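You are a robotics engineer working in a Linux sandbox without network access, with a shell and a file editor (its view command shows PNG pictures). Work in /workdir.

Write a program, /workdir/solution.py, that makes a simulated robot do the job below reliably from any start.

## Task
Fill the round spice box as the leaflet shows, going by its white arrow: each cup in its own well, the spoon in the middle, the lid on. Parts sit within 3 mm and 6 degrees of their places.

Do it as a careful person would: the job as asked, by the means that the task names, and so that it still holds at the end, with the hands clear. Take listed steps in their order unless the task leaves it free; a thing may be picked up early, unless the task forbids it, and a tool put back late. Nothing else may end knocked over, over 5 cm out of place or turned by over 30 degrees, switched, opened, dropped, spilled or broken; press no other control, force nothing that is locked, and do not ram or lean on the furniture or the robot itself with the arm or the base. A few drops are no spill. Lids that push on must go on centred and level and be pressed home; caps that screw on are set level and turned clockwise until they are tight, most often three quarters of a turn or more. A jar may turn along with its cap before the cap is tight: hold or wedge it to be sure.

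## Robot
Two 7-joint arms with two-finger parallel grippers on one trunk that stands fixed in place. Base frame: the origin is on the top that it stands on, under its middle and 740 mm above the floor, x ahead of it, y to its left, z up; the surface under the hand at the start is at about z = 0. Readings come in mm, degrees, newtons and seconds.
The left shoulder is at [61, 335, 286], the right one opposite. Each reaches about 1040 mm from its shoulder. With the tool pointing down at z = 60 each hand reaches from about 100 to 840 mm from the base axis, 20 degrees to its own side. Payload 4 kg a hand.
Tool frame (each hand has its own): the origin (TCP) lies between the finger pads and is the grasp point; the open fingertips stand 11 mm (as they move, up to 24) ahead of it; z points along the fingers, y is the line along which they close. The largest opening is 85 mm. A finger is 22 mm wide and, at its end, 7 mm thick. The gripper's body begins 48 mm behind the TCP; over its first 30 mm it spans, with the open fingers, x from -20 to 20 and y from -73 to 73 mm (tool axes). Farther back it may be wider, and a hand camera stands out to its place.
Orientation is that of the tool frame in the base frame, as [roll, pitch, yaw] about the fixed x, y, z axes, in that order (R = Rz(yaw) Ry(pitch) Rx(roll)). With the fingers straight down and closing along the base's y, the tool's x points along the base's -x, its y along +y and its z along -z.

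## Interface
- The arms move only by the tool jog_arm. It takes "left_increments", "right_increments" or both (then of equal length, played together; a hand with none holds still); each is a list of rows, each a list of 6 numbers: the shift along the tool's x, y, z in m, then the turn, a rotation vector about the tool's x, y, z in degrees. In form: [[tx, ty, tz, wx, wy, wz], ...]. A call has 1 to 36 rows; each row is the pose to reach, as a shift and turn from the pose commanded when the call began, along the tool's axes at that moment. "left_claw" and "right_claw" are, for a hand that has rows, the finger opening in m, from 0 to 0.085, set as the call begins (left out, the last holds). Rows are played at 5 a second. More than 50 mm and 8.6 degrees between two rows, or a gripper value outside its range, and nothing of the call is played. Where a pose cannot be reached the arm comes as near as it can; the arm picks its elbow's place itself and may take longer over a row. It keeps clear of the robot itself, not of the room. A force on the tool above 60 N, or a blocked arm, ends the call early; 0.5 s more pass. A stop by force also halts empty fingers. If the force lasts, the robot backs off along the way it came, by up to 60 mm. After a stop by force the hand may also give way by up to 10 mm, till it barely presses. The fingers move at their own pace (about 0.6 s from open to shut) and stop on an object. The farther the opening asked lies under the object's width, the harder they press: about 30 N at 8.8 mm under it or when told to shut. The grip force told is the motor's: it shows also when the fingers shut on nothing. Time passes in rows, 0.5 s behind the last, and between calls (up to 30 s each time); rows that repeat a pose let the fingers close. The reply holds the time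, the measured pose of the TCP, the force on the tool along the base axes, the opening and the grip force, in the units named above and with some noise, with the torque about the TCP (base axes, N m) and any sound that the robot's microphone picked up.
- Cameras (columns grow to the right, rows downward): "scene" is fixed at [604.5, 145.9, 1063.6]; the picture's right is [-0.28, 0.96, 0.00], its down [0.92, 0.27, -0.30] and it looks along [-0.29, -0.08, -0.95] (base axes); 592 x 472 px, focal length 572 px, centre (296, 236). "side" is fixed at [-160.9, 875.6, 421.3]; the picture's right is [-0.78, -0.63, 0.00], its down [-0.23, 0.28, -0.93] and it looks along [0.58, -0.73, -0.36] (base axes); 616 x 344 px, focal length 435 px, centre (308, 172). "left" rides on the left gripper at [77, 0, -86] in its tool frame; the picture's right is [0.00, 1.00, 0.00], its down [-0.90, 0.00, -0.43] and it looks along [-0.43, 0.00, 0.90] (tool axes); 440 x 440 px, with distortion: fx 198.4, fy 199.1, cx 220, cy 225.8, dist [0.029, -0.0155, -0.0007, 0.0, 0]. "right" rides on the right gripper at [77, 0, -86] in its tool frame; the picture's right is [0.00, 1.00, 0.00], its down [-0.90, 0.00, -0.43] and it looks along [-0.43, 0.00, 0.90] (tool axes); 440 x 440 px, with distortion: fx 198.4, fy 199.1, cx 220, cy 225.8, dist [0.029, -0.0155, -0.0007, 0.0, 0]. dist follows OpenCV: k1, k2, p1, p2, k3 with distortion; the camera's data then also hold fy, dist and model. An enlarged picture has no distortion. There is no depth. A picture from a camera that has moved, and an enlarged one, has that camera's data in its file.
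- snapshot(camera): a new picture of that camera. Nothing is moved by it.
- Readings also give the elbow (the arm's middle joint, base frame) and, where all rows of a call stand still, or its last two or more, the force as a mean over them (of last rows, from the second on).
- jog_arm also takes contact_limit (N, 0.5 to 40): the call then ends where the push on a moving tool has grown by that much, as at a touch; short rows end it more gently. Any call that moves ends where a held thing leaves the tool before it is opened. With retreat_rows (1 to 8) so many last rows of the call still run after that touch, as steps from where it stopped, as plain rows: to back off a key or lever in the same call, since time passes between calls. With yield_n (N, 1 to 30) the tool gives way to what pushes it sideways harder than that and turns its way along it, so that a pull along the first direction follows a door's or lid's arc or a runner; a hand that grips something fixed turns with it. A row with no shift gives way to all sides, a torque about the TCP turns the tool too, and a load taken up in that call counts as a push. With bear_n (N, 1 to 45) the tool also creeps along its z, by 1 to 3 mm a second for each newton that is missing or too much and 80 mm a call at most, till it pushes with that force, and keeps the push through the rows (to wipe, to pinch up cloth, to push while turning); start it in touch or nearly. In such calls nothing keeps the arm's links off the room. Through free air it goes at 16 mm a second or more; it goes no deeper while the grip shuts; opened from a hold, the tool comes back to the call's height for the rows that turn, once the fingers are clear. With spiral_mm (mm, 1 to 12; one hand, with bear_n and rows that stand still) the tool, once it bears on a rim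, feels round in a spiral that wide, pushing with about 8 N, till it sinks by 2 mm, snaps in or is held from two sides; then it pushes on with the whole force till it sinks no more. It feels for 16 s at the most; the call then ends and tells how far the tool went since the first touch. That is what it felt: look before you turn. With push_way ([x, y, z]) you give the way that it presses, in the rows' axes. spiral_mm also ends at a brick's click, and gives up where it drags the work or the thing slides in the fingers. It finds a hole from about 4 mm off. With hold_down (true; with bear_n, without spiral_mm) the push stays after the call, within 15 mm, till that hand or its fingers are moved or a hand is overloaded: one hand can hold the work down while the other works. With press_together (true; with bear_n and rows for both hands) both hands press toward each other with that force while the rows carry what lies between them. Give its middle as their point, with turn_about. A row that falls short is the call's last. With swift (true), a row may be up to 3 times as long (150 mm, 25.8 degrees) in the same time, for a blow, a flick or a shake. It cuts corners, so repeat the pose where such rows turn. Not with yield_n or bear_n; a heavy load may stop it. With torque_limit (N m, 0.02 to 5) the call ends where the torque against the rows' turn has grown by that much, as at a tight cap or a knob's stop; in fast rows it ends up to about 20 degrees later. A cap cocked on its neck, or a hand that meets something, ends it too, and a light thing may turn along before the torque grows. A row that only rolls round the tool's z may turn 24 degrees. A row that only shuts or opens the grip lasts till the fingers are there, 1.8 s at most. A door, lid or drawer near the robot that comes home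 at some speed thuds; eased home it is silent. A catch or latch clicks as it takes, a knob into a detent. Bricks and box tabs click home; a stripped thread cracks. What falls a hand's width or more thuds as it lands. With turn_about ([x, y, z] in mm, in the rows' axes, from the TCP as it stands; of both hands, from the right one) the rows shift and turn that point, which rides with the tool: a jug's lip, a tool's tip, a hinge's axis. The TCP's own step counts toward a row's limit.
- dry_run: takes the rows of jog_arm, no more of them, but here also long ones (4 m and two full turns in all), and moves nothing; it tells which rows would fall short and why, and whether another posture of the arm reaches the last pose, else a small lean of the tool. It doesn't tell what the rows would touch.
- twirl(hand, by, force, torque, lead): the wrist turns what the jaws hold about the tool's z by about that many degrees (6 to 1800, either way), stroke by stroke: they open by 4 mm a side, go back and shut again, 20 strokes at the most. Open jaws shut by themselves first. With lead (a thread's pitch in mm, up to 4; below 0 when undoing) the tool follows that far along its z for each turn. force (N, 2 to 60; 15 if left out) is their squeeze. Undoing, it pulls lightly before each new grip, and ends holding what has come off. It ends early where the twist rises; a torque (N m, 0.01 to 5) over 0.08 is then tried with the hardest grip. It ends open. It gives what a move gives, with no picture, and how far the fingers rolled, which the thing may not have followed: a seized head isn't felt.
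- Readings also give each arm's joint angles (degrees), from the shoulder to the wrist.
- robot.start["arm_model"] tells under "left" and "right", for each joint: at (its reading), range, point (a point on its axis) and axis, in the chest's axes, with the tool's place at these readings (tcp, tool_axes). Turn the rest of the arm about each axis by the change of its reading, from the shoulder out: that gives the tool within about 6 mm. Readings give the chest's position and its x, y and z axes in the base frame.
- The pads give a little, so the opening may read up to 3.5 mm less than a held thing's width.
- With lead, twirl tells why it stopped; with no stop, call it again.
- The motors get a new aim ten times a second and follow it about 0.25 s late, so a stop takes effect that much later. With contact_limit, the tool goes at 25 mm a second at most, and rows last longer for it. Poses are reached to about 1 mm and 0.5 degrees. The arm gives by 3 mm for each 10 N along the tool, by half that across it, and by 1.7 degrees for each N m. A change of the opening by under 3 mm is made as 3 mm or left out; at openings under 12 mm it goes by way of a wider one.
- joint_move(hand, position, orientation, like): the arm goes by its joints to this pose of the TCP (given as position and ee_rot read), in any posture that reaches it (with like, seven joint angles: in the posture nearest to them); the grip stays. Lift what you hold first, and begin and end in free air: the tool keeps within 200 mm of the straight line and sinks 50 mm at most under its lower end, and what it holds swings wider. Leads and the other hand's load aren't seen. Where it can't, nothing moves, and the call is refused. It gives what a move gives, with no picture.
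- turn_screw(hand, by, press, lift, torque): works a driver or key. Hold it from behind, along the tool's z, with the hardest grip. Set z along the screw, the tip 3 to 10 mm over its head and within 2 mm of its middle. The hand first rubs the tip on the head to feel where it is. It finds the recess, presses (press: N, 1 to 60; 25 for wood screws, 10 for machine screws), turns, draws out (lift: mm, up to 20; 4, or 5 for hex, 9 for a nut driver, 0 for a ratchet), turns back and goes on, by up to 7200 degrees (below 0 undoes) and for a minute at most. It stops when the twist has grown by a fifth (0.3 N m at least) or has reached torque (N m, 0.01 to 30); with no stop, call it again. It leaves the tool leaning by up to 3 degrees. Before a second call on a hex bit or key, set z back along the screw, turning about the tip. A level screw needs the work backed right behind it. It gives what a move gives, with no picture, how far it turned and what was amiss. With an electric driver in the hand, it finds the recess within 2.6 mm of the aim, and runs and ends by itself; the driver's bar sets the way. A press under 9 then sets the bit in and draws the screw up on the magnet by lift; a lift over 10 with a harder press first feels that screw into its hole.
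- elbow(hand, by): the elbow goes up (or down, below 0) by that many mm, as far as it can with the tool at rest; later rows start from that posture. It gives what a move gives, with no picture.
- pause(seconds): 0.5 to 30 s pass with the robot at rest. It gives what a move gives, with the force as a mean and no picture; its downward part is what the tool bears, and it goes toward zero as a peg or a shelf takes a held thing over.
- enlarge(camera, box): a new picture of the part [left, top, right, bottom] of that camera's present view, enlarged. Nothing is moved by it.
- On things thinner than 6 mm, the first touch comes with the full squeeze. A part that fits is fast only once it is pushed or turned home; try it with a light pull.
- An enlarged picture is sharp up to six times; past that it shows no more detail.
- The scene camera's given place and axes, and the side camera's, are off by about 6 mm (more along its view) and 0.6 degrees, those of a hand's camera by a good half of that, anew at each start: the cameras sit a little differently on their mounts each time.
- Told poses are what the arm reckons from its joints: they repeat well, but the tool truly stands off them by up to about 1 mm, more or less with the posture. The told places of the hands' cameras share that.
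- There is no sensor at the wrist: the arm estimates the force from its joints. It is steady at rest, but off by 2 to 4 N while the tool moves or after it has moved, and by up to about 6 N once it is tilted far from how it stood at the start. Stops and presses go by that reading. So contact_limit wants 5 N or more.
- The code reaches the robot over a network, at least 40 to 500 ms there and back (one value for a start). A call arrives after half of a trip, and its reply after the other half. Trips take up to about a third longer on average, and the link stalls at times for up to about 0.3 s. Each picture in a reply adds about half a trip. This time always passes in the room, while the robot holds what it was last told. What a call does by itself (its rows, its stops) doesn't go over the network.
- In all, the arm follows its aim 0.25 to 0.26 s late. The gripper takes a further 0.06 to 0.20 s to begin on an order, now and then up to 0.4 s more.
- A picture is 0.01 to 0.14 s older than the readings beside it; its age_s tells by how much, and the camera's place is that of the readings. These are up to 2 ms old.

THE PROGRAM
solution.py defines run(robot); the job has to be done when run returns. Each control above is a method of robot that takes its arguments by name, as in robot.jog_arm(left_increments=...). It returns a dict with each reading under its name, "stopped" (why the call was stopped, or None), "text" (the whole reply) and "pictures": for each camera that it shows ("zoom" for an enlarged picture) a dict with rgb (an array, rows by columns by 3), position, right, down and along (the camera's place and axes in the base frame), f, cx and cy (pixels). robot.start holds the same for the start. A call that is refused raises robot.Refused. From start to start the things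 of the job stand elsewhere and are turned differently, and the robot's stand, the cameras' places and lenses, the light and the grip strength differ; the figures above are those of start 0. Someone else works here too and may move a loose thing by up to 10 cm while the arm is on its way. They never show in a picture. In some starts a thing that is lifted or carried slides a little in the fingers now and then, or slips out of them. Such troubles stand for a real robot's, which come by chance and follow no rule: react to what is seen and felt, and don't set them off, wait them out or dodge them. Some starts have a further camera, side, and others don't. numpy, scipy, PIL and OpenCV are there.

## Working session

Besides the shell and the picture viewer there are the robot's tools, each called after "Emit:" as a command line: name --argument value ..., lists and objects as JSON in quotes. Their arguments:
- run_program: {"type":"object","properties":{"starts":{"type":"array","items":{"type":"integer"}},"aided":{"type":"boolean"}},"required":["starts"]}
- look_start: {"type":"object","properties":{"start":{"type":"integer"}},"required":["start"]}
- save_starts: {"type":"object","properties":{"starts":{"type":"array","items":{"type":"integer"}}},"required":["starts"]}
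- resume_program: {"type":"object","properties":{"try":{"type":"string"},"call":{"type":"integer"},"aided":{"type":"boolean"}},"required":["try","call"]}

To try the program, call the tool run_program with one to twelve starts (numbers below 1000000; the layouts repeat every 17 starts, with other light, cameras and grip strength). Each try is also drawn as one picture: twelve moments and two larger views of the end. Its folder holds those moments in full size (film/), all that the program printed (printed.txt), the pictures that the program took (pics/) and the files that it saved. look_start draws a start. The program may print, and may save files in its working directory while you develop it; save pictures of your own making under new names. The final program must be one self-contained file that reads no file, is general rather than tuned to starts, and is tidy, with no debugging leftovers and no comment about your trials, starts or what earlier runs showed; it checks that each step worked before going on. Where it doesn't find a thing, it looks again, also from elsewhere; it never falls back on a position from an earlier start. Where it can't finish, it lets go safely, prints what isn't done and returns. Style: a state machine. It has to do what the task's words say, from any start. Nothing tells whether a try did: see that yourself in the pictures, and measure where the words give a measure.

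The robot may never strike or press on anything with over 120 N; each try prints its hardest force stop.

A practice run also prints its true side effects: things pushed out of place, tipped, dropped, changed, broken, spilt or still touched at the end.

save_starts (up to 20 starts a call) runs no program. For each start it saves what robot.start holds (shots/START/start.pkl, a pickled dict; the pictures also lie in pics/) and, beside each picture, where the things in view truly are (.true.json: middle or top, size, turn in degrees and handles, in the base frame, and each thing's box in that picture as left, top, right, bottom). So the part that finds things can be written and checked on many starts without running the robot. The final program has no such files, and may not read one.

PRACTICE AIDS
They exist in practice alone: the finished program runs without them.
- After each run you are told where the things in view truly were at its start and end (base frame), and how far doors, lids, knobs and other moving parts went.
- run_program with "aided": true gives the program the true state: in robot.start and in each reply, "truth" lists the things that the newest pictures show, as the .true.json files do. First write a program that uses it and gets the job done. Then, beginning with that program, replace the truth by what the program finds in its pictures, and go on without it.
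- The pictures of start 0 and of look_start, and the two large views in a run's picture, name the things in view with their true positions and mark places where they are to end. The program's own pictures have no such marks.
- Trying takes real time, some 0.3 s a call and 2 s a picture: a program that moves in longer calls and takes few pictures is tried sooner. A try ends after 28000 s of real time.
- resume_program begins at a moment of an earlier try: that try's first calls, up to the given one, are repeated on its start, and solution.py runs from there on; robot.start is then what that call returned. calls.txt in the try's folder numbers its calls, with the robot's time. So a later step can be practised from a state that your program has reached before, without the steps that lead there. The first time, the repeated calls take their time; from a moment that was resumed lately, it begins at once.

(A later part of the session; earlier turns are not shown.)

```bash
cd /workdir; ls; wc -l src/*; head -c 5000 runs/042_start142/printed.txt; echo; cat runs/042_start142/calls.txt | head -80
```

```text
dev
face_cases.pkl
held_cases.pkl
pics
runs
shots
solution.py
solution_v5.py
solution_v6.py
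spoon_cases.pkl
src
src_v1
src_v2
src_v3
src_v4
src_v5
start0
    19 src/00_head.py
    26 src/05_const.py
   128 src/10_kin.py
   115 src/12_room.py
   199 src/13_parts.py
   236 src/14_plan.py
    73 src/20_view.py
   146 src/22_fit.py
   100 src/23_shapes.py
   433 src/24_find.py
   180 src/40_hand.py
   258 src/50_bench.py
   449 src/60_job.py
  2362 total
rose petal: joint_move was refused: it found no way there; nothing moved
rose petal: OpenCV(4.12.0) /io/opencv/modules/imgproc/src/imgwarp.cpp:1703: error: (-215:Assertion failed) !_map1.empty() in function 'remap'

rose petal: OpenCV(4.12.0) /io/opencv/modules/imgproc/src/imgwarp.cpp:1703: error: (-215:Assertion failed) !_map1.empty() in function 'remap'

rose petal: OpenCV(4.12.0) /io/opencv/modules/imgproc/src/imgwarp.cpp:1703: error: (-215:Assertion failed) !_map1.empty() in function 'remap'

rose petal: OpenCV(4.12.0) /io/opencv/modules/imgproc/src/imgwarp.cpp:1703: error: (-215:Assertion failed) !_map1.empty() in function 'remap'

rose petal: OpenCV(4.12.0) /io/opencv/modules/imgproc/src/imgwarp.cpp:1703: error: (-215:Assertion failed) !_map1.empty() in function 'remap'

rose petal: OpenCV(4.12.0) /io/opencv/modules/imgproc/src/imgwarp.cpp:1703: error: (-215:Assertion failed) !_map1.empty() in function 'remap'

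rose petal: OpenCV(4.12.0) /io/opencv/modules/imgproc/src/imgwarp.cpp:1703: error: (-215:Assertion failed) !_map1.empty() in function 'remap'

rose petal: OpenCV(4.12.0) /io/opencv/modules/imgproc/src/imgwarp.cpp:1703: error: (-215:Assertion failed) !_map1.empty() in function 'remap'

rose petal: OpenCV(4.12.0) /io/opencv/modules/imgproc/src/imgwarp.cpp:1703: error: (-215:Assertion failed) !_map1.empty() in function 'remap'

rose petal: OpenCV(4.12.0) /io/opencv/modules/imgproc/src/imgwarp.cpp:1703: error: (-215:Assertion failed) !_map1.empty() in function 'remap'

rose petal: OpenCV(4.12.0) /io/opencv/modules/imgproc/src/imgwarp.cpp:1703: error: (-215:Assertion failed) !_map1.empty() in function 'remap'

rose petal: OpenCV(4.12.0) /io/opencv/modules/imgproc/src/imgwarp.cpp:1703: error: (-215:Assertion failed) !_map1.empty() in function 'remap'

rose petal: OpenCV(4.12.0) /io/opencv/modules/imgproc/src/imgwarp.cpp:1703: error: (-215:Assertion failed) !_map1.empty() in function 'remap'

rose petal: OpenCV(4.12.0) /io/opencv/modules/imgproc/src/imgwarp.cpp:1703: error: (-215:Assertion failed) !_map1.empty() in function 'remap'

rose petal: OpenCV(4.12.0) /io/opencv/modules/imgproc/src/imgwarp.cpp:1703: error: (-215:Assertion failed) !_map1.empty() in function 'remap'

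rose petal: OpenCV(4.12.0) /io/opencv/modules/imgproc/src/imgwarp.cpp:1703: error: (-215:Assertion failed) !_map1.empty() in function 'remap'

rose petal: OpenCV(4.12.0) /io/opencv/modules/imgproc/src/imgwarp.cpp:1703: error: (-215:Assertion failed) !_map1.empty() in function 'remap'

rose petal: OpenCV(4.12.0) /io/opencv/modules/imgproc/src/imgwarp.cpp:1703: error: (-215:Assertion failed) !_map1.empty() in function 'remap'

rose petal: OpenCV(4.12.0) /io/opencv/modules/imgproc/src/imgwarp.cpp:1703: error: (-215:Assertion failed) !_map1.empty() in function 'remap'

rose petal: OpenCV(4.12.0) /io/opencv/modules/imgproc/src/imgwarp.cpp:1703: error: (-215:Assertion failed) !_map1.empty() in function 'remap'

Not done: rose petal, clove, turmeric, dried peel, cinnamon, rock sugar, chilli, spoon, lid

1 14.7 s joint_move
2 19.1 s joint_move
3 19.3 s snapshot
4 28.5 s joint_move
5 33.2 s joint_move
6 38.2 s joint_move
7 39.7 s jog_arm
8 40.0 s snapshot
9 42.5 s enlarge
10 47.6 s joint_move
11 49.1 s jog_arm
12 49.3 s snapshot
13 51.4 s enlarge
14 63.5 s joint_move
15 65.0 s jog_arm
16 65.2 s snapshot
17 66.9 s enlarge
18 73.7 s joint_move
19 75.2 s jog_arm
20 75.4 s snapshot
21 76.4 s enlarge
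22 78.5 s joint_move
23 79.8 s jog_arm
24 80.0 s snapshot
25 81.0 s enlarge
26 82.9 s jog_arm
27 83.1 s enlarge
28 86.2 s jog_arm
29 88.1 s jog_arm
30 90.7 s jog_arm
31 92.5 s dry_run
32 97.6 s jog_arm
33 97.8 s enlarge
34 98.3 s enlarge
35 99.8 s jog_arm
36 102.3 s jog_arm
37 105.3 s jog_arm
38 106.9 s jog_arm
39 109.2 s jog_arm
40 109.4 s enlarge
41 109.9 s enlarge
42 112.2 s joint_move
43 114.4 s joint_move
44 116.5 s joint_move
45 120.2 s joint_move
46 123.8 s joint_move
47 126.1 s joint_move
48 127.6 s jog_arm
49 127.8 s snapshot
50 131.3 s joint_move
51 133.2 s joint_move
52 135.5 s joint_move
53 137.1 s jog_arm
54 137.3 s snapshot
55 138.8 s enlarge
56 143.9 s joint_move
57 145.5 s jog_arm
58 145.7 s snapshot
59 147.6 s enlarge
60 159.7 s joint_move
61 161.2 s jog_arm
62 161.5 s snapshot
63 163.6 s enlarge
64 171.9 s joint_move
65 174.3 s joint_move
66 174.7 s snapshot
67 175.1 s snapshot
68 175.4 s snapshot
69 175.8 s snapshot
70 176.1 s snapshot
71 176.4 s snapshot
72 176.8 s snapshot
73 177.1 s snapshot
74 177.4 s snapshot
75 177.8 s snapshot
76 178.1 s snapshot
77 178.5 s snapshot
78 178.8 s snapshot
79 179.1 s snapshot
80 179.5 s snapshot
```

```bash
cd /workdir; cat src/00_head.py src/05_const.py src/20_view.py
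```

```text
"""Fills the round spice box as its leaflet shows: eight cups, the spoon, then the lid.

Lengths are in mm and angles in degrees, in the robot's base frame.
"""
from collections import Counter
from contextlib import suppress
from copy import copy
from dataclasses import dataclass, replace
from enum import Enum
from itertools import chain

import cv2
import numpy as np
from scipy import ndimage
from scipy.optimize import linear_sum_assignment
from scipy.sparse.csgraph import dijkstra
from scipy.spatial import ConvexHull
from scipy.spatial.transform import Rotation

HANDS = ("left", "right")

# The parts, in mm. The box's own x axis is the way its arrow points.
BOX_RADIUS, BOX_TOP, LEDGE_TOP, PLATEAU_RADIUS = 114.0, 20.0, 12.2, 106.4
WELL_RING, WELL_RADIUS, WELL_LIP, WELL_FLOOR = 78.1, 24.7, 18.7, 8.0
WELL_ANGLES = -112.5 - 45.0 * np.arange(8)  # the leaflet's order: the four far wells, then the four near ones
SLOT = [(-13.9, -43.0), (13.9, -43.0), (13.9, 43.0), (-13.9, 43.0)]
SLOT_FLOOR = 15.0
ARROW = [(21.6, -13.5), (46.5, 0.0), (21.6, 13.5)]
CUP_RADIUS, RIM_RADIUS, INNER_RADIUS, CUP_HEIGHT, SPICE_LEVEL, TRAY_FLOOR = 24.0, 23.5, 23.05, 32.0, 27.7, 4.0
SPOON_HEIGHT, SPOON_REST, BOWL, BOWL_RADIUS = 13.0, 11.0, np.array([28.0, 0.0, 8.3]), 12.0
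BOWL_UP, BOWL_DOWN = (8.3, 5.0, 9.2), (4.7, 8.4, 10.0)  # height of the rim, height and radius of the floor
LID_RADIUS, LID_SKIRT, LID_HEIGHT, KNOB_RADIUS = 112.5, 42.0, 61.0, 13.0

# The leaflet, in its own plane: x across from its middle, y up from its foot. Its last panel shows the box from above.
SHEET_WIDTH, SHEET_HEIGHT, SHEET_SLOPE = 420.0, 300.0, 62.0
PANEL, PANEL_RADIUS = np.array([125.5, 65.0, 0.0]), 52.5
DARK_DISCS = [(PANEL, 44), ((-26.5, 68, 0), 48), ((-151, 195, 0), 30)]

# Tones: log brightness, red over green, and yellow over blue, all against the table top.
SPICES = {"cardamom": (-0.29, -0.04, 0.50), "rose petal": (0.04, 0.68, 0.04), "clove": (-0.94, 0.21, 0.06),
          "turmeric": (-0.21, 0.38, 1.37), "dried peel": (-0.35, 0.75, 1.04), "cinnamon": (-0.50, 0.52, 0.49),
          "rock sugar": (0.40, 0.15, 0.02), "chilli": (-0.62, 1.14, 0.59)}
WHITE = "rock sugar"
WOOD, KNOB, HANDLE, GOLD = (-0.68, 0.44, 0.32), (-0.65, 0.45, 0.37), (0.05, 0.32, 0.42), (-0.25, 0.37, 1.0)
STEEL = (-0.1, 0.12, -0.03)


# ---------------------------------------------------------------- pictures

class View:
    """One picture with its camera.

    `mount` corrects the told camera by a shift and a turn in its own axes; `blocking` are obstacles in its way.
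    """

    def __init__(self, picture, mount=(0,) * 6, blocking=()):
        self.image = np.asarray(picture["rgb"], np.float32)
        self.told_position = np.array(picture["position"], float)
        self.told_axes = Rotation.from_matrix(np.array([picture[k] for k in ("right", "down", "along")]).T).as_matrix()
        self.focal = np.array([picture["f"], picture.get("fy", picture["f"])], float)
        self.centre = np.array([picture["cx"], picture["cy"]], float)
        self.distortion = np.array(picture.get("dist", np.zeros(5)), float)
        self.size = np.array(self.image.shape[1::-1])
        self.blocking = list(blocking)
        self.remount(mount)

    def remount(self, mount):
        self.mount = mount
        self.position = self.told_position + self.told_axes @ np.asarray(mount[:3], float)
        self.axes = self.told_axes @ Rotation.from_rotvec(mount[3:], degrees=True).as_matrix()

    def carried(self, origin, axes):
        """This camera, once the frame that it is given in has moved to this pose."""
        view = copy(self)
        view.told_position, view.told_axes = origin + axes @ self.told_position, axes @ self.told_axes
        view.remount(self.mount)
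        return view

    def window(self, point, radius):
        """The square of the picture that shows this far round a point."""
        half = np.clip(radius / self.grain(point), 20, self.size.min() / 2 - 1)
        middle = np.clip(self.project(point), half, self.size - half)
        return [int(pixel) for pixel in (*(middle - half), *(middle + half))]

    def project(self, points):
        local = (np.asarray(points, float) - self.position) @ self.axes
        x, y = np.moveaxis(local[..., :2] / np.maximum(local[..., 2:], 1e-3), -1, 0)
        k1, k2, p1, p2, k3 = self.distortion
        r = np.minimum(x * x + y * y, 3.0)
        gain = 1 + r * (k1 + r * (k2 + r * k3))
        bent = [x * gain + 2 * p1 * x * y + p2 * (r + 2 * x * x), y * gain + p1 * (r + 2 * y * y) + 2 * p2 * x * y]
        return np.stack(bent, -1) * self.focal + self.centre

    def rays(self, pixels):
        pixels = np.asarray(pixels, float)
        flat = cv2.undistortPoints(((pixels - self.centre) / self.focal).reshape(-1, 1, 2), np.eye(3), self.distortion)
        return np.concatenate([flat.reshape(pixels.shape), np.ones(pixels.shape[:-1] + (1,))], -1) @ self.axes.T

    def on_level(self, pixels, z):
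        rays = self.rays(pixels)
        return self.position + rays * (z - self.position[2]) / np.minimum(rays[..., 2:], -1e-3)

    def shows(self, points, border=2):
        pixels = self.project(points)
        return ((pixels > border) & (pixels < self.size - border)).all(-1)

    def colours(self, points, image=None):
        """The picture's colours where these points appear."""
        image = self.image if image is None else image
        pixels = np.clip(self.project(points) - 0.5, -5, self.size + 5).astype(np.float32)
        count = pixels.size // 2
        table = np.resize(pixels, (-(-count // 1024), 1024, 2))
        found = cv2.remap(image, table, None, cv2.INTER_LINEAR, borderMode=cv2.BORDER_REPLICATE)
        return found.reshape((-1,) + image.shape[2:])[:count].reshape(pixels.shape[:-1] + image.shape[2:])

    def grain(self, points):
        """Millimetres per pixel at these points."""
        return (np.asarray(points) - self.position) @ self.axes[:, 2] / self.focal[0]
```

```bash
cd /workdir; cat src/40_hand.py src/50_bench.py
```

```text
# ---------------------------------------------------------------- the robot

class Setback(Exception):
    """A step did not go as planned."""


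class Rig:
    """The robot with its latest readings."""

    def __init__(self, robot):
        self.robot, self.readings, self.knocks = robot, robot.start, 0
        self.hands = {name: Hand(self, name) for name in HANDS}

    def call(self, control, **arguments):
        try:
            reply = getattr(self.robot, control)(**arguments)
        except self.robot.Refused as refusal:
            raise Setback(f"{control} was refused: {refusal}") from refusal
        if "left_position" in reply:
            self.readings = reply
        self.knocks += any(words in (reply.get("stopped") or "") for words in ("passed its limit", "was blocked"))
        return reply

    def other(self, hand):
        return next(other for other in self.hands.values() if other is not hand)

    def nearest(self, points):
        return min(self.hands.values(), key=lambda hand: length(np.array(points) - hand.arm.base).sum())

    def survey(self, hand=None, picture=None):
        """A wide view from a hand's camera, or from the scene camera: a new one unless its picture is given."""
        camera = hand.name if hand else "scene"
        picture = picture or self.call("snapshot", camera=camera)["pictures"][camera]
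        bodies = [balls for each in self.hands.values() for balls in each.silhouettes(each is hand)]
        mount, blocking = (hand.camera.mount, hand.gripper()) if hand else (np.zeros(6), ())
        return Survey(picture, mount, blocking, bodies + MAST_BALLS)


class Hand:
    """One arm with its gripper. It keeps track of the commanded pose, from which the rows of a jog count."""

    def __init__(self, rig, name):
        self.rig, self.name = rig, name
        self.arm = Arm(rig.readings["arm_model"][name], rig.readings["chest position"], rig.readings["chest axes"])
        self.aim = self.position, self.axes
        self.camera = View(rig.readings["pictures"][name]).carried(-self.position @ self.axes, self.axes.T)
        self.calibrated = self.parked = False
        self.trouble = self.table_tone = None

    def reading(self, key):
        return np.array(self.rig.readings[f"{self.name}_{key}"], float)

    @property
    def position(self):
        return self.reading("position")

    @property
    def axes(self):
        return Rotation.from_euler("xyz", self.reading("ee_rot"), degrees=True).as_matrix()

    @property
    def joints(self):
        return self.reading("joint angles")

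    @property
    def width(self):
        return float(np.clip(self.reading("width"), 0, 85))

    @property
    def pose(self):
        """The commanded pose as (x, y, z, yaw, lean)."""
        position, axes = self.aim
        return np.append(position, [bearing(axes[:, 1]) + 90, np.degrees(np.arctan2(axes[2, 0], -axes[2, 2]))])

    def arrive(self, position, axes, reply):
        """Notes where a move has ended; True if that is where it should."""
        miss, twist = length(self.position - position), length(self.axes - axes).max()
        self.parked, self.trouble = False, reply["stopped"] or f"the {self.name} arm fell short"
        exact = not reply["stopped"] and miss < 1.8 and twist < 0.015
        self.aim = (position, axes) if exact else (self.position, self.axes)
        return not reply["stopped"] and miss < 8 and twist < 0.06

    def rows(self, poses):
        position, axes = self.aim
        turns = Rotation.from_matrix(axes.T @ pose_axes(poses)).as_rotvec(degrees=True)
        return {f"{self.name}_increments": np.column_stack([(poses[:, :3] - position) @ axes / 1000, turns]).tolist()}

    def jog(self, poses, opening=None, **options):
        if opening is not None:
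            options[f"{self.name}_claw"] = opening / 1000
        reply = self.rig.call("jog_arm", **self.rows(poses), **options)
        return self.arrive(poses[-1, :3], pose_axes(poses[-1]), reply)

    def steps(self, corners, stride):
        """Rows from the commanded pose through the corners, easing in and out of each piece."""
        start, steps = self.pose, []
        corners = np.array(corners, float)
        corners[:, 3] -= 360 * np.round((corners[0, 3] - start[3]) / 360)
        for end in corners:
            count = int(np.ceil(max(length(end[:3] - start[:3]) / stride, length(end[3:] - start[3:]) / 6, 1)))
            shares = np.cumsum([0.5] + [1] * (count - 1) + [0.5]) / count if count > 1 else np.ones(1)
            steps.append(start + shares[:, None] * (end - start))
            start = end
        return np.concatenate(steps + [[start, start]])

    def glide(self, corners, stride=22.0, opening=None):
        """Moves through free air."""
        steps = self.steps(corners, stride)
        for poses in np.array_split(steps, -(-len(steps) // 28)):
            if len(steps) > 14 and "would fall short" in self.rig.call("dry_run", **self.rows(poses))["text"]:
                raise Setback(f"the {self.name} arm cannot follow its path")
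            if not self.jog(poses, opening):
                raise Setback(self.trouble)

    def feel(self, pose, stride=4.0, limit=9.0):
        """Moves straight to a pose, or until something is touched; True if nothing was."""
        stride = max(stride, length(pose[:3] - self.pose[:3]) / 30)
        return self.jog(self.steps([pose], stride), contact_limit=limit)

    def shift(self, vector):
        """Moves a short way without turning, however the tool stands."""
        position, axes = self.aim
        rows = [[*(share * vector @ axes / 1000), 0.0, 0.0, 0.0] for share in (0.1, 0.3, 0.5, 0.7, 0.9, 1, 1, 1)]
        self.arrive(position + vector, axes, self.rig.call("jog_arm", **{f"{self.name}_increments": rows}))

    def spiral(self):
        """Bears down and feels round for the hole."""
        reply = self.rig.call("jog_arm", **self.rows(np.array([self.pose] * 4)), bear_n=9, spiral_mm=4,
                              push_way=(-UP @ self.axes).tolist())
        self.arrive(self.position, self.axes, reply)

    def set_opening(self, opening):
        self.jog(np.array([self.pose] * 4), opening)

    def swing(self, postures):
        """Goes through postures by the joints, in pieces that keep the tool near a straight line."""
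        pieces = []
        for start, end in zip([self.joints, *postures], postures):
            for count in range(1, 7):
                stops = spread(start, end, count + 1)
                tcp = self.arm.forward(spread(stops[:-1], stops[1:], 9))[0]
                chords = spread(tcp[:, 0], tcp[:, -1], 9)
                if length(tcp - chords).max() < 90 and (chords[..., 2].min(1) - tcp[..., 2].min(1)).max() < 20:
                    break
            pieces.extend(stops[1:])
        for joints in pieces:
            position, axes = self.arm.forward(joints)[:2]
            orientation = Rotation.from_matrix(axes).as_euler("xyz", degrees=True)
            reply = self.rig.call("joint_move", hand=self.name, position=position.tolist(),
                                  orientation=orientation.tolist(), like=joints.tolist())
            if not self.arrive(position, axes, reply):
                raise Setback(self.trouble)

    def obstacles(self):
        """This arm, as it stands, as obstacles for the other."""
        tcp, axes, points, _ = self.arm.forward(self.joints)
        shoulder, elbow, wrist = points[[1, 3, 5]]
        return [column(self.arm.base, 75, 360), rod(shoulder, elbow, 75), rod(elbow, wrist, 72),
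                rod(wrist, tcp - 110 * axes[:, 2], 100), rod(tcp - 60 * axes[:, 2], tcp - 30 * axes[:, 2], 80)]

    def silhouettes(self, own_camera):
        """This arm as convex sets of balls that may hide the table from a camera."""
        links = link_balls(self.arm.forward(self.joints)[2])
        hand = [placed(balls, self.position, self.axes) for balls in hand_parts(self.width)[:5 if own_camera else None]]
        pillar = np.array([(*self.arm.base[:2], z, 46) for z in (46, 230)])
        return hand + [links[i:i + 2] for i in range(len(links) - 1)] + [pillar]

    def gripper(self):
        return gripper_blocks(self.position, self.axes, self.width)

    def holds(self, kind):
        return abs(self.width - kind.width) < 4.5 and self.reading("gripper_force") > 4

    def close_up(self, point, radius):
        """An enlarged view of what lies this far round a point."""
        window = self.camera.carried(self.position, self.axes).window(point, radius)
        picture = self.rig.call("enlarge", camera=self.name, box=window)["pictures"]["zoom"]
        return View(picture, self.camera.mount, self.gripper())


# ---------------------------------------------------------------- what is known of the table

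SCAN_RADIUS = 140.0


class Bench:
    """The table and the things on it, as last seen."""

    def __init__(self, rig):
        self.rig = rig
        self.box = self.leaflet = None            # each an origin and axes
        self.leaflet_seen_closely = False
        self.wells = self.spoon_turn = None       # as read from the leaflet
        self.loose, self.seated = {}, []
        self.first_places = {}                    # of the parts that were never lost
        self.last_places = {}                     # of the parts that were lost
        self.scanned = {}                         # the places scanned for each part that fell
        self.mirages, self.clutter = [], np.zeros((0, 3))
        self.table = np.concatenate([circle(210, 12, centre=hand.arm.base)[0][:, :2] for hand in rig.hands.values()])
        x, y = np.meshgrid(*(np.arange(low, high, 30.0) for low, high in WORK_AREA.T))
        self.cells = np.column_stack([x.ravel(), y.ravel(), np.zeros(x.size)])
        self.times_seen, self.bare = np.zeros(len(self.cells)), np.zeros(len(self.cells), bool)

    def left_to_do(self):
        return [name for name in (*(self.wells or SPICES), "spoon", "lid") if name not in self.seated]

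    def goal(self, name):
        origin, yaw = self.box[0], bearing(self.box[1][:, 0])
        if name == "lid":
            return Part(name, LID, origin + LEDGE_TOP * UP)
        if name == "spoon":
            return Part(name, SPOON, origin + SLOT_FLOOR * UP, yaw + self.spoon_turn)
        well = WELL_RING * heading(yaw + WELL_ANGLES[self.wells.index(name)])
        return Part(name, CUP, origin + well + WELL_FLOOR * UP)

    def filled(self):
        return [self.wells.index(name) for name in self.seated if name in SPICES]

    def contents(self):
        """The parts in the box, as obstacles."""
        return [obstacle for name in self.seated for obstacle in self.goal(name).obstacles()]

    def edges(self):
        """The table's outline, with room round the things as they were laid out: rows of outward normal and offset."""
        feet = [*self.first_places.values(), *(pose[0] for pose in (self.box, self.leaflet) if pose)]
        points = np.concatenate([self.table] + [circle(150, 8, centre=foot)[0][:, :2] for foot in feet])
        return ConvexHull(points).equations * (1, 1, -1)

    def on_table(self, points, margin=0.0):
        edges = self.edges()
        return (points[..., :2] @ edges[:, :2].T < edges[:, 2] - margin).all(-1)

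    def unexplained(self, points):
        """Those of the points that lie on the table and away from the box and the loose parts."""
        keep = self.on_table(points)
        things = [(part.foot, 150 if part.kind is LID else 70) for part in self.loose.values()]
        for foot, radius in things + ([(self.box[0], 160)] if self.box else []):
            keep &= length((points - foot)[:, :2]) > radius
        return points[keep]

    def obstacles(self, but=None):
        """All that an arm has to keep clear of. Walls may stand at the table's edges, except behind the robot."""
        found = [TABLE, *MAST, *self.neighbours(but)]
        found += [wall((x, y, 0), offset) for x, y, offset in self.edges() if x > -0.5]
        found += [column(point, 18, 60) for point in self.unexplained(self.clutter)]
        if self.box:
            found += [column(self.box[0], BOX_RADIUS, LEDGE_TOP), column(self.box[0], PLATEAU_RADIUS, BOX_TOP - 1)]
        if self.leaflet:
            origin, axes = self.leaflet
            half_size = (SHEET_WIDTH / 2 + 8, SHEET_HEIGHT / 2 + 5, 12)
            return found + [block(origin + SHEET_HEIGHT / 2 * axes[:, 1], axes, half_size)]
        return found + [block((850, 0, 0), np.eye(3), (500, 1000, 270))]

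    def look(self, hand=None, wanted=None, picture=None):
        """Takes in a wide view and gives the names of the parts that it shows."""
        view = self.rig.survey(hand, picture)
        if not view.useful:
            return []
        if hand:
            hand.table_tone = view.table_tone
        self.note_leaflet(view, hand)
        points = np.concatenate([self.table, table_points(view)])
        self.table = cv2.approxPolyDP(cv2.convexHull(np.float32(points)), 6, True)[:, 0]
        self.note_box(view, hand)
        self.times_seen += view.covers(self.cells)
        around = self.cells[:, None] + np.concatenate([circle(radius, 10)[0] for radius in (20, 45)])
        self.bare = np.where(view.sees(around).all(1), table_like(view.colours(around, view.tones)).all(1), self.bare)
        shown = self.note_parts(view, hand, wanted)
        if not hand:
            self.clutter = self.unexplained(find_clutter(view))
        return shown

    def note_leaflet(self, view, hand):
        if not self.wells or (hand and not self.leaflet_seen_closely):
            found = find_leaflet(view)
            if found and found[2] > 0.45:
                if hand or not self.leaflet:
                    self.leaflet, self.leaflet_seen_closely = found[:2], hand is not None
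                if not self.wells:
                    self.wells, self.spoon_turn = read_panel(view, *found[:2]) or (None, None)
        if self.leaflet:
            corners = np.array([(x * SHEET_WIDTH / 2, y * SHEET_HEIGHT, 0)
                                for x in np.linspace(-1, 1, 5) for y in (0, 0.5, 1)])
            view.blank(np.column_stack([self.leaflet[0] + corners @ self.leaflet[1].T, np.full(len(corners), 4.0)]))

    def note_box(self, view, hand):
        found = find_box(view, self.filled(), self.contents(), self.box)
        if found and found[2] > 0.5:
            origin, axes, doubt = at_height(found[0], 0), found[1], 7 if hand else 45
            if not self.box or length(origin - self.box[0]) > doubt or length(axes - self.box[1]).max() > 0.1:
                self.box = origin, axes

    def track_box(self, view, obstacles):
        """Measures the box near where it is thought to be; True if it is there."""
        origin, axes, share = fit_box(view, self.filled(), *self.box, np.array([6, 6, 0.5, 0, 0, 3]),
                                      (8, 6, 4, 3, 2, 1.5), obstacles + self.contents(), 40)
        if share > 0.45:
            self.box = at_height(origin, 0), axes
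        return share > 0.45

    def overlaps(self, part):
        """Whether a cup or the lid is sighted where another of them is known to be."""
        others = [other for other in self.loose.values() if other.name not in (part.name, "spoon")]
        return part.name != "spoon" and any(
            length((part.foot - other.foot)[:2]) < (LID_RADIUS if "lid" in (part.name, other.name) else 44)
            for other in others)

    def credit(self, part):
        """How far a sighting is to be believed at this place. The white cup and the lid are easily mistaken."""
        known = self.loose.get(part.name)
        suspect = part.name in (WHITE, "lid") or (known and length((part.foot - known.foot)[:2]) > 45)
        if not self.on_table(part.foot) or (suspect and self.overlaps(part)):
            return 0.0
        in_box = self.box and length((part.foot - self.box[0])[:2]) < BOX_RADIUS
        mistakes = sum(name == part.name and length(foot - part.foot) < 25 for name, foot in self.mirages)
        return 0.65 ** (bool(in_box) + mistakes)

    def note_parts(self, view, hand, wanted):
        names = sorted(self.left_to_do(), key=lambda name: name == WHITE)
        found, shown = find_parts(view, names), []
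        if wanted in self.last_places:
            found += [option for z in (2.0, 20.0, 38.0) for option in find_parts(view, [wanted], z)]
        for name in names:
            rated = [(score * self.credit(part), part) for score, part in found if part.name == name]
            options = [part for score, part in sorted(rated, key=lambda option: -option[0]) if score > LIKELY]
            known = self.loose.get(name)
            near = [part for part in options if known and length((part.foot - known.foot)[:2]) < 45]
            settled = known and known.share and name in self.scanned
            gone = not known or (not settled and (view.covers(known.foot) or not self.credit(known)))
            if near or (options and gone):
                shown.append(name)
                stands = near and known.share and (known.pitch or length((near[0].foot - known.foot)[:2]) < 20)
                if not near or (hand and not stands):
                    self.loose[name] = (near or options)[0]
                if name not in self.last_places:
                    self.first_places.setdefault(name, self.loose[name].foot)
        return shown

    def neighbours(self, name):
        """All other parts, as obstacles."""
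        others = [part for other, part in self.loose.items() if other != name]
        return self.contents() + [obstacle for part in others for obstacle in part.obstacles()]

    def note_fallen(self, name, place, views, table_tone):
        """Seeks a part that has fallen near this place, however it lies, in views from several sides."""
        self.scanned[name].append(place)
        steps, others = np.arange(-SCAN_RADIUS, SCAN_RADIUS, 4.0), self.neighbours(name)
        spots = place + [(x, y, 0) for x in steps for y in steps if np.hypot(x, y) < SCAN_RADIUS]
        if name == "lid":
            part = find_fallen_lid(views, spots, self.box[0])
        elif name == "spoon":
            part = find_fallen_spoon(views, spots, table_tone, others)
        else:
            middles = (spots[:, None] + np.arange(19, 62, 8)[:, None] * UP).reshape(-1, 3)
            solids = [TABLE, column(self.box[0], BOX_RADIUS, WELL_FLOOR + 4), *others]
            room = np.min([distance_to(solid, middles) for solid in solids], 0)
            part = find_bare_cup(views, name, middles[(room > 13) & (room < 33)], table_tone, others)
            part = max(part, part.reversed(), key=lambda part: openness(views, part, table_tone, others))
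        if part.share > part.kind.least_share:
            self.loose[name] = part

    def hazard(self, points):
        """How bad it is to carry a cup over these points: if it slips there, it may topple off what lies below."""
        def room(obstacles, z):
            return np.min([distance_to(obstacle, at_height(points, z)) for obstacle in obstacles], 0)

        over_part = np.exp(-np.maximum(room([*self.neighbours(None), *MAST], 12) - CUP_RADIUS, 0) / 4)
        over_box = length(points - self.box[0]) < BOX_RADIUS + CUP_RADIUS
        standing = self.obstacles()[1:]
        hemmed = (room(standing, 70) < 28) | (room(standing, 170) < 75) | ~self.on_table(points, 60)
        for hand in self.rig.hands.values():
            hemmed |= length(points - hand.arm.base) < 170
        return over_part + 0.25 * over_box + 3 * hemmed

    def resting_places(self, part):
        """Free places on the bare table, near a part, where it could be set down."""
        cells = self.cells[self.bare]
        room = np.min([distance_to(obstacle, cells + 10 * UP) for obstacle in self.obstacles(part.name)[1:]], 0)
        for hand in self.rig.hands.values():
            room = np.minimum(room, length(cells - hand.arm.base) - 130)
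        room -= length(part.kind.balls[:, :2]).max()
        costs = (length(cells - part.foot) - 4 * np.minimum(room, 110))[room > 55]
        feet = at_height(cells[room > 55][np.argsort(costs)[:25:8]], part.kind.rest_height)
        return [Part(part.name, part.kind, foot, part.yaw) for foot in feet]

    def lose(self, name, place):
        """Forgets where a part is; it was last near this place."""
        self.loose.pop(name, None)
        self.first_places.pop(name, None)
        self.last_places[name] = at_height(place, 0)
        self.times_seen[:] = 0

    def note_fall(self, name, place):
        self.lose(name, place)
        self.scanned[name] = []

    def doubt(self, name):
        """Forgets a sighting that a close look did not bear out."""
        part = self.loose.pop(name)
        self.mirages.append((name, part.foot))
        if part.pitch:
            self.note_fall(name, part.middle)
        elif name not in self.last_places:
            self.lose(name, part.foot)

    def open_cells(self):
        """Which cells of the table a part can get to."""
        solid = MAST + [column(hand.arm.base, 60, 230) for hand in self.rig.hands.values()]
        if self.leaflet:
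            yaw = bearing(self.leaflet[1][:, 1])
            solid.append(block(self.leaflet[0] + 280 * heading(yaw), turn_z(yaw), (300, SHEET_WIDTH / 2 + 60, 300)))
        free = np.all([distance_to(obstacle, self.cells + 40 * UP) > 15 for obstacle in solid], 0)
        return free & self.on_table(self.cells, 30)

    def next_scan(self, name):
        """Where to scan for a fallen part: first where it fell, then on near ground that is not bare or scanned."""
        place, done = self.last_places[name], self.scanned[name]
        if done:
            unscanned = length(self.cells[:, None] - done).min(1) > SCAN_RADIUS - 25
            cells = self.cells[self.open_cells() & ~self.bare & unscanned]
            weights = np.exp(-length(cells - place) / 100)
            if len(cells):
                place = cells[((length(cells[:, None] - cells) < SCAN_RADIUS - 25) @ weights).argmax()]
        return place

    def likely_places(self, name, random):
        """Points to look at for a thing, drawn by how likely it is to be there and how seldom they were seen."""
        if name == "leaflet" and self.leaflet:
            return self.leaflet[0] + circle(PANEL_RADIUS + 20, 12, 20.0, PANEL)[0] @ self.leaflet[1].T
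        tops, usable = at_height(self.cells, CUP_HEIGHT + 8), self.open_cells()
        known = np.array([part.foot for part in self.loose.values()] or [self.cells[usable].mean(0)])
        weights = 0.02 * np.exp(-length(self.cells[:, None] - known).min(1) / 100)
        if name in self.last_places:
            weights += np.exp(-length(self.cells - self.last_places[name]) / 50)
        weights *= usable * 0.05 ** np.minimum(self.times_seen, 4)
        return tops[random.choice(len(tops), 100, p=weights / weights.sum())]
```

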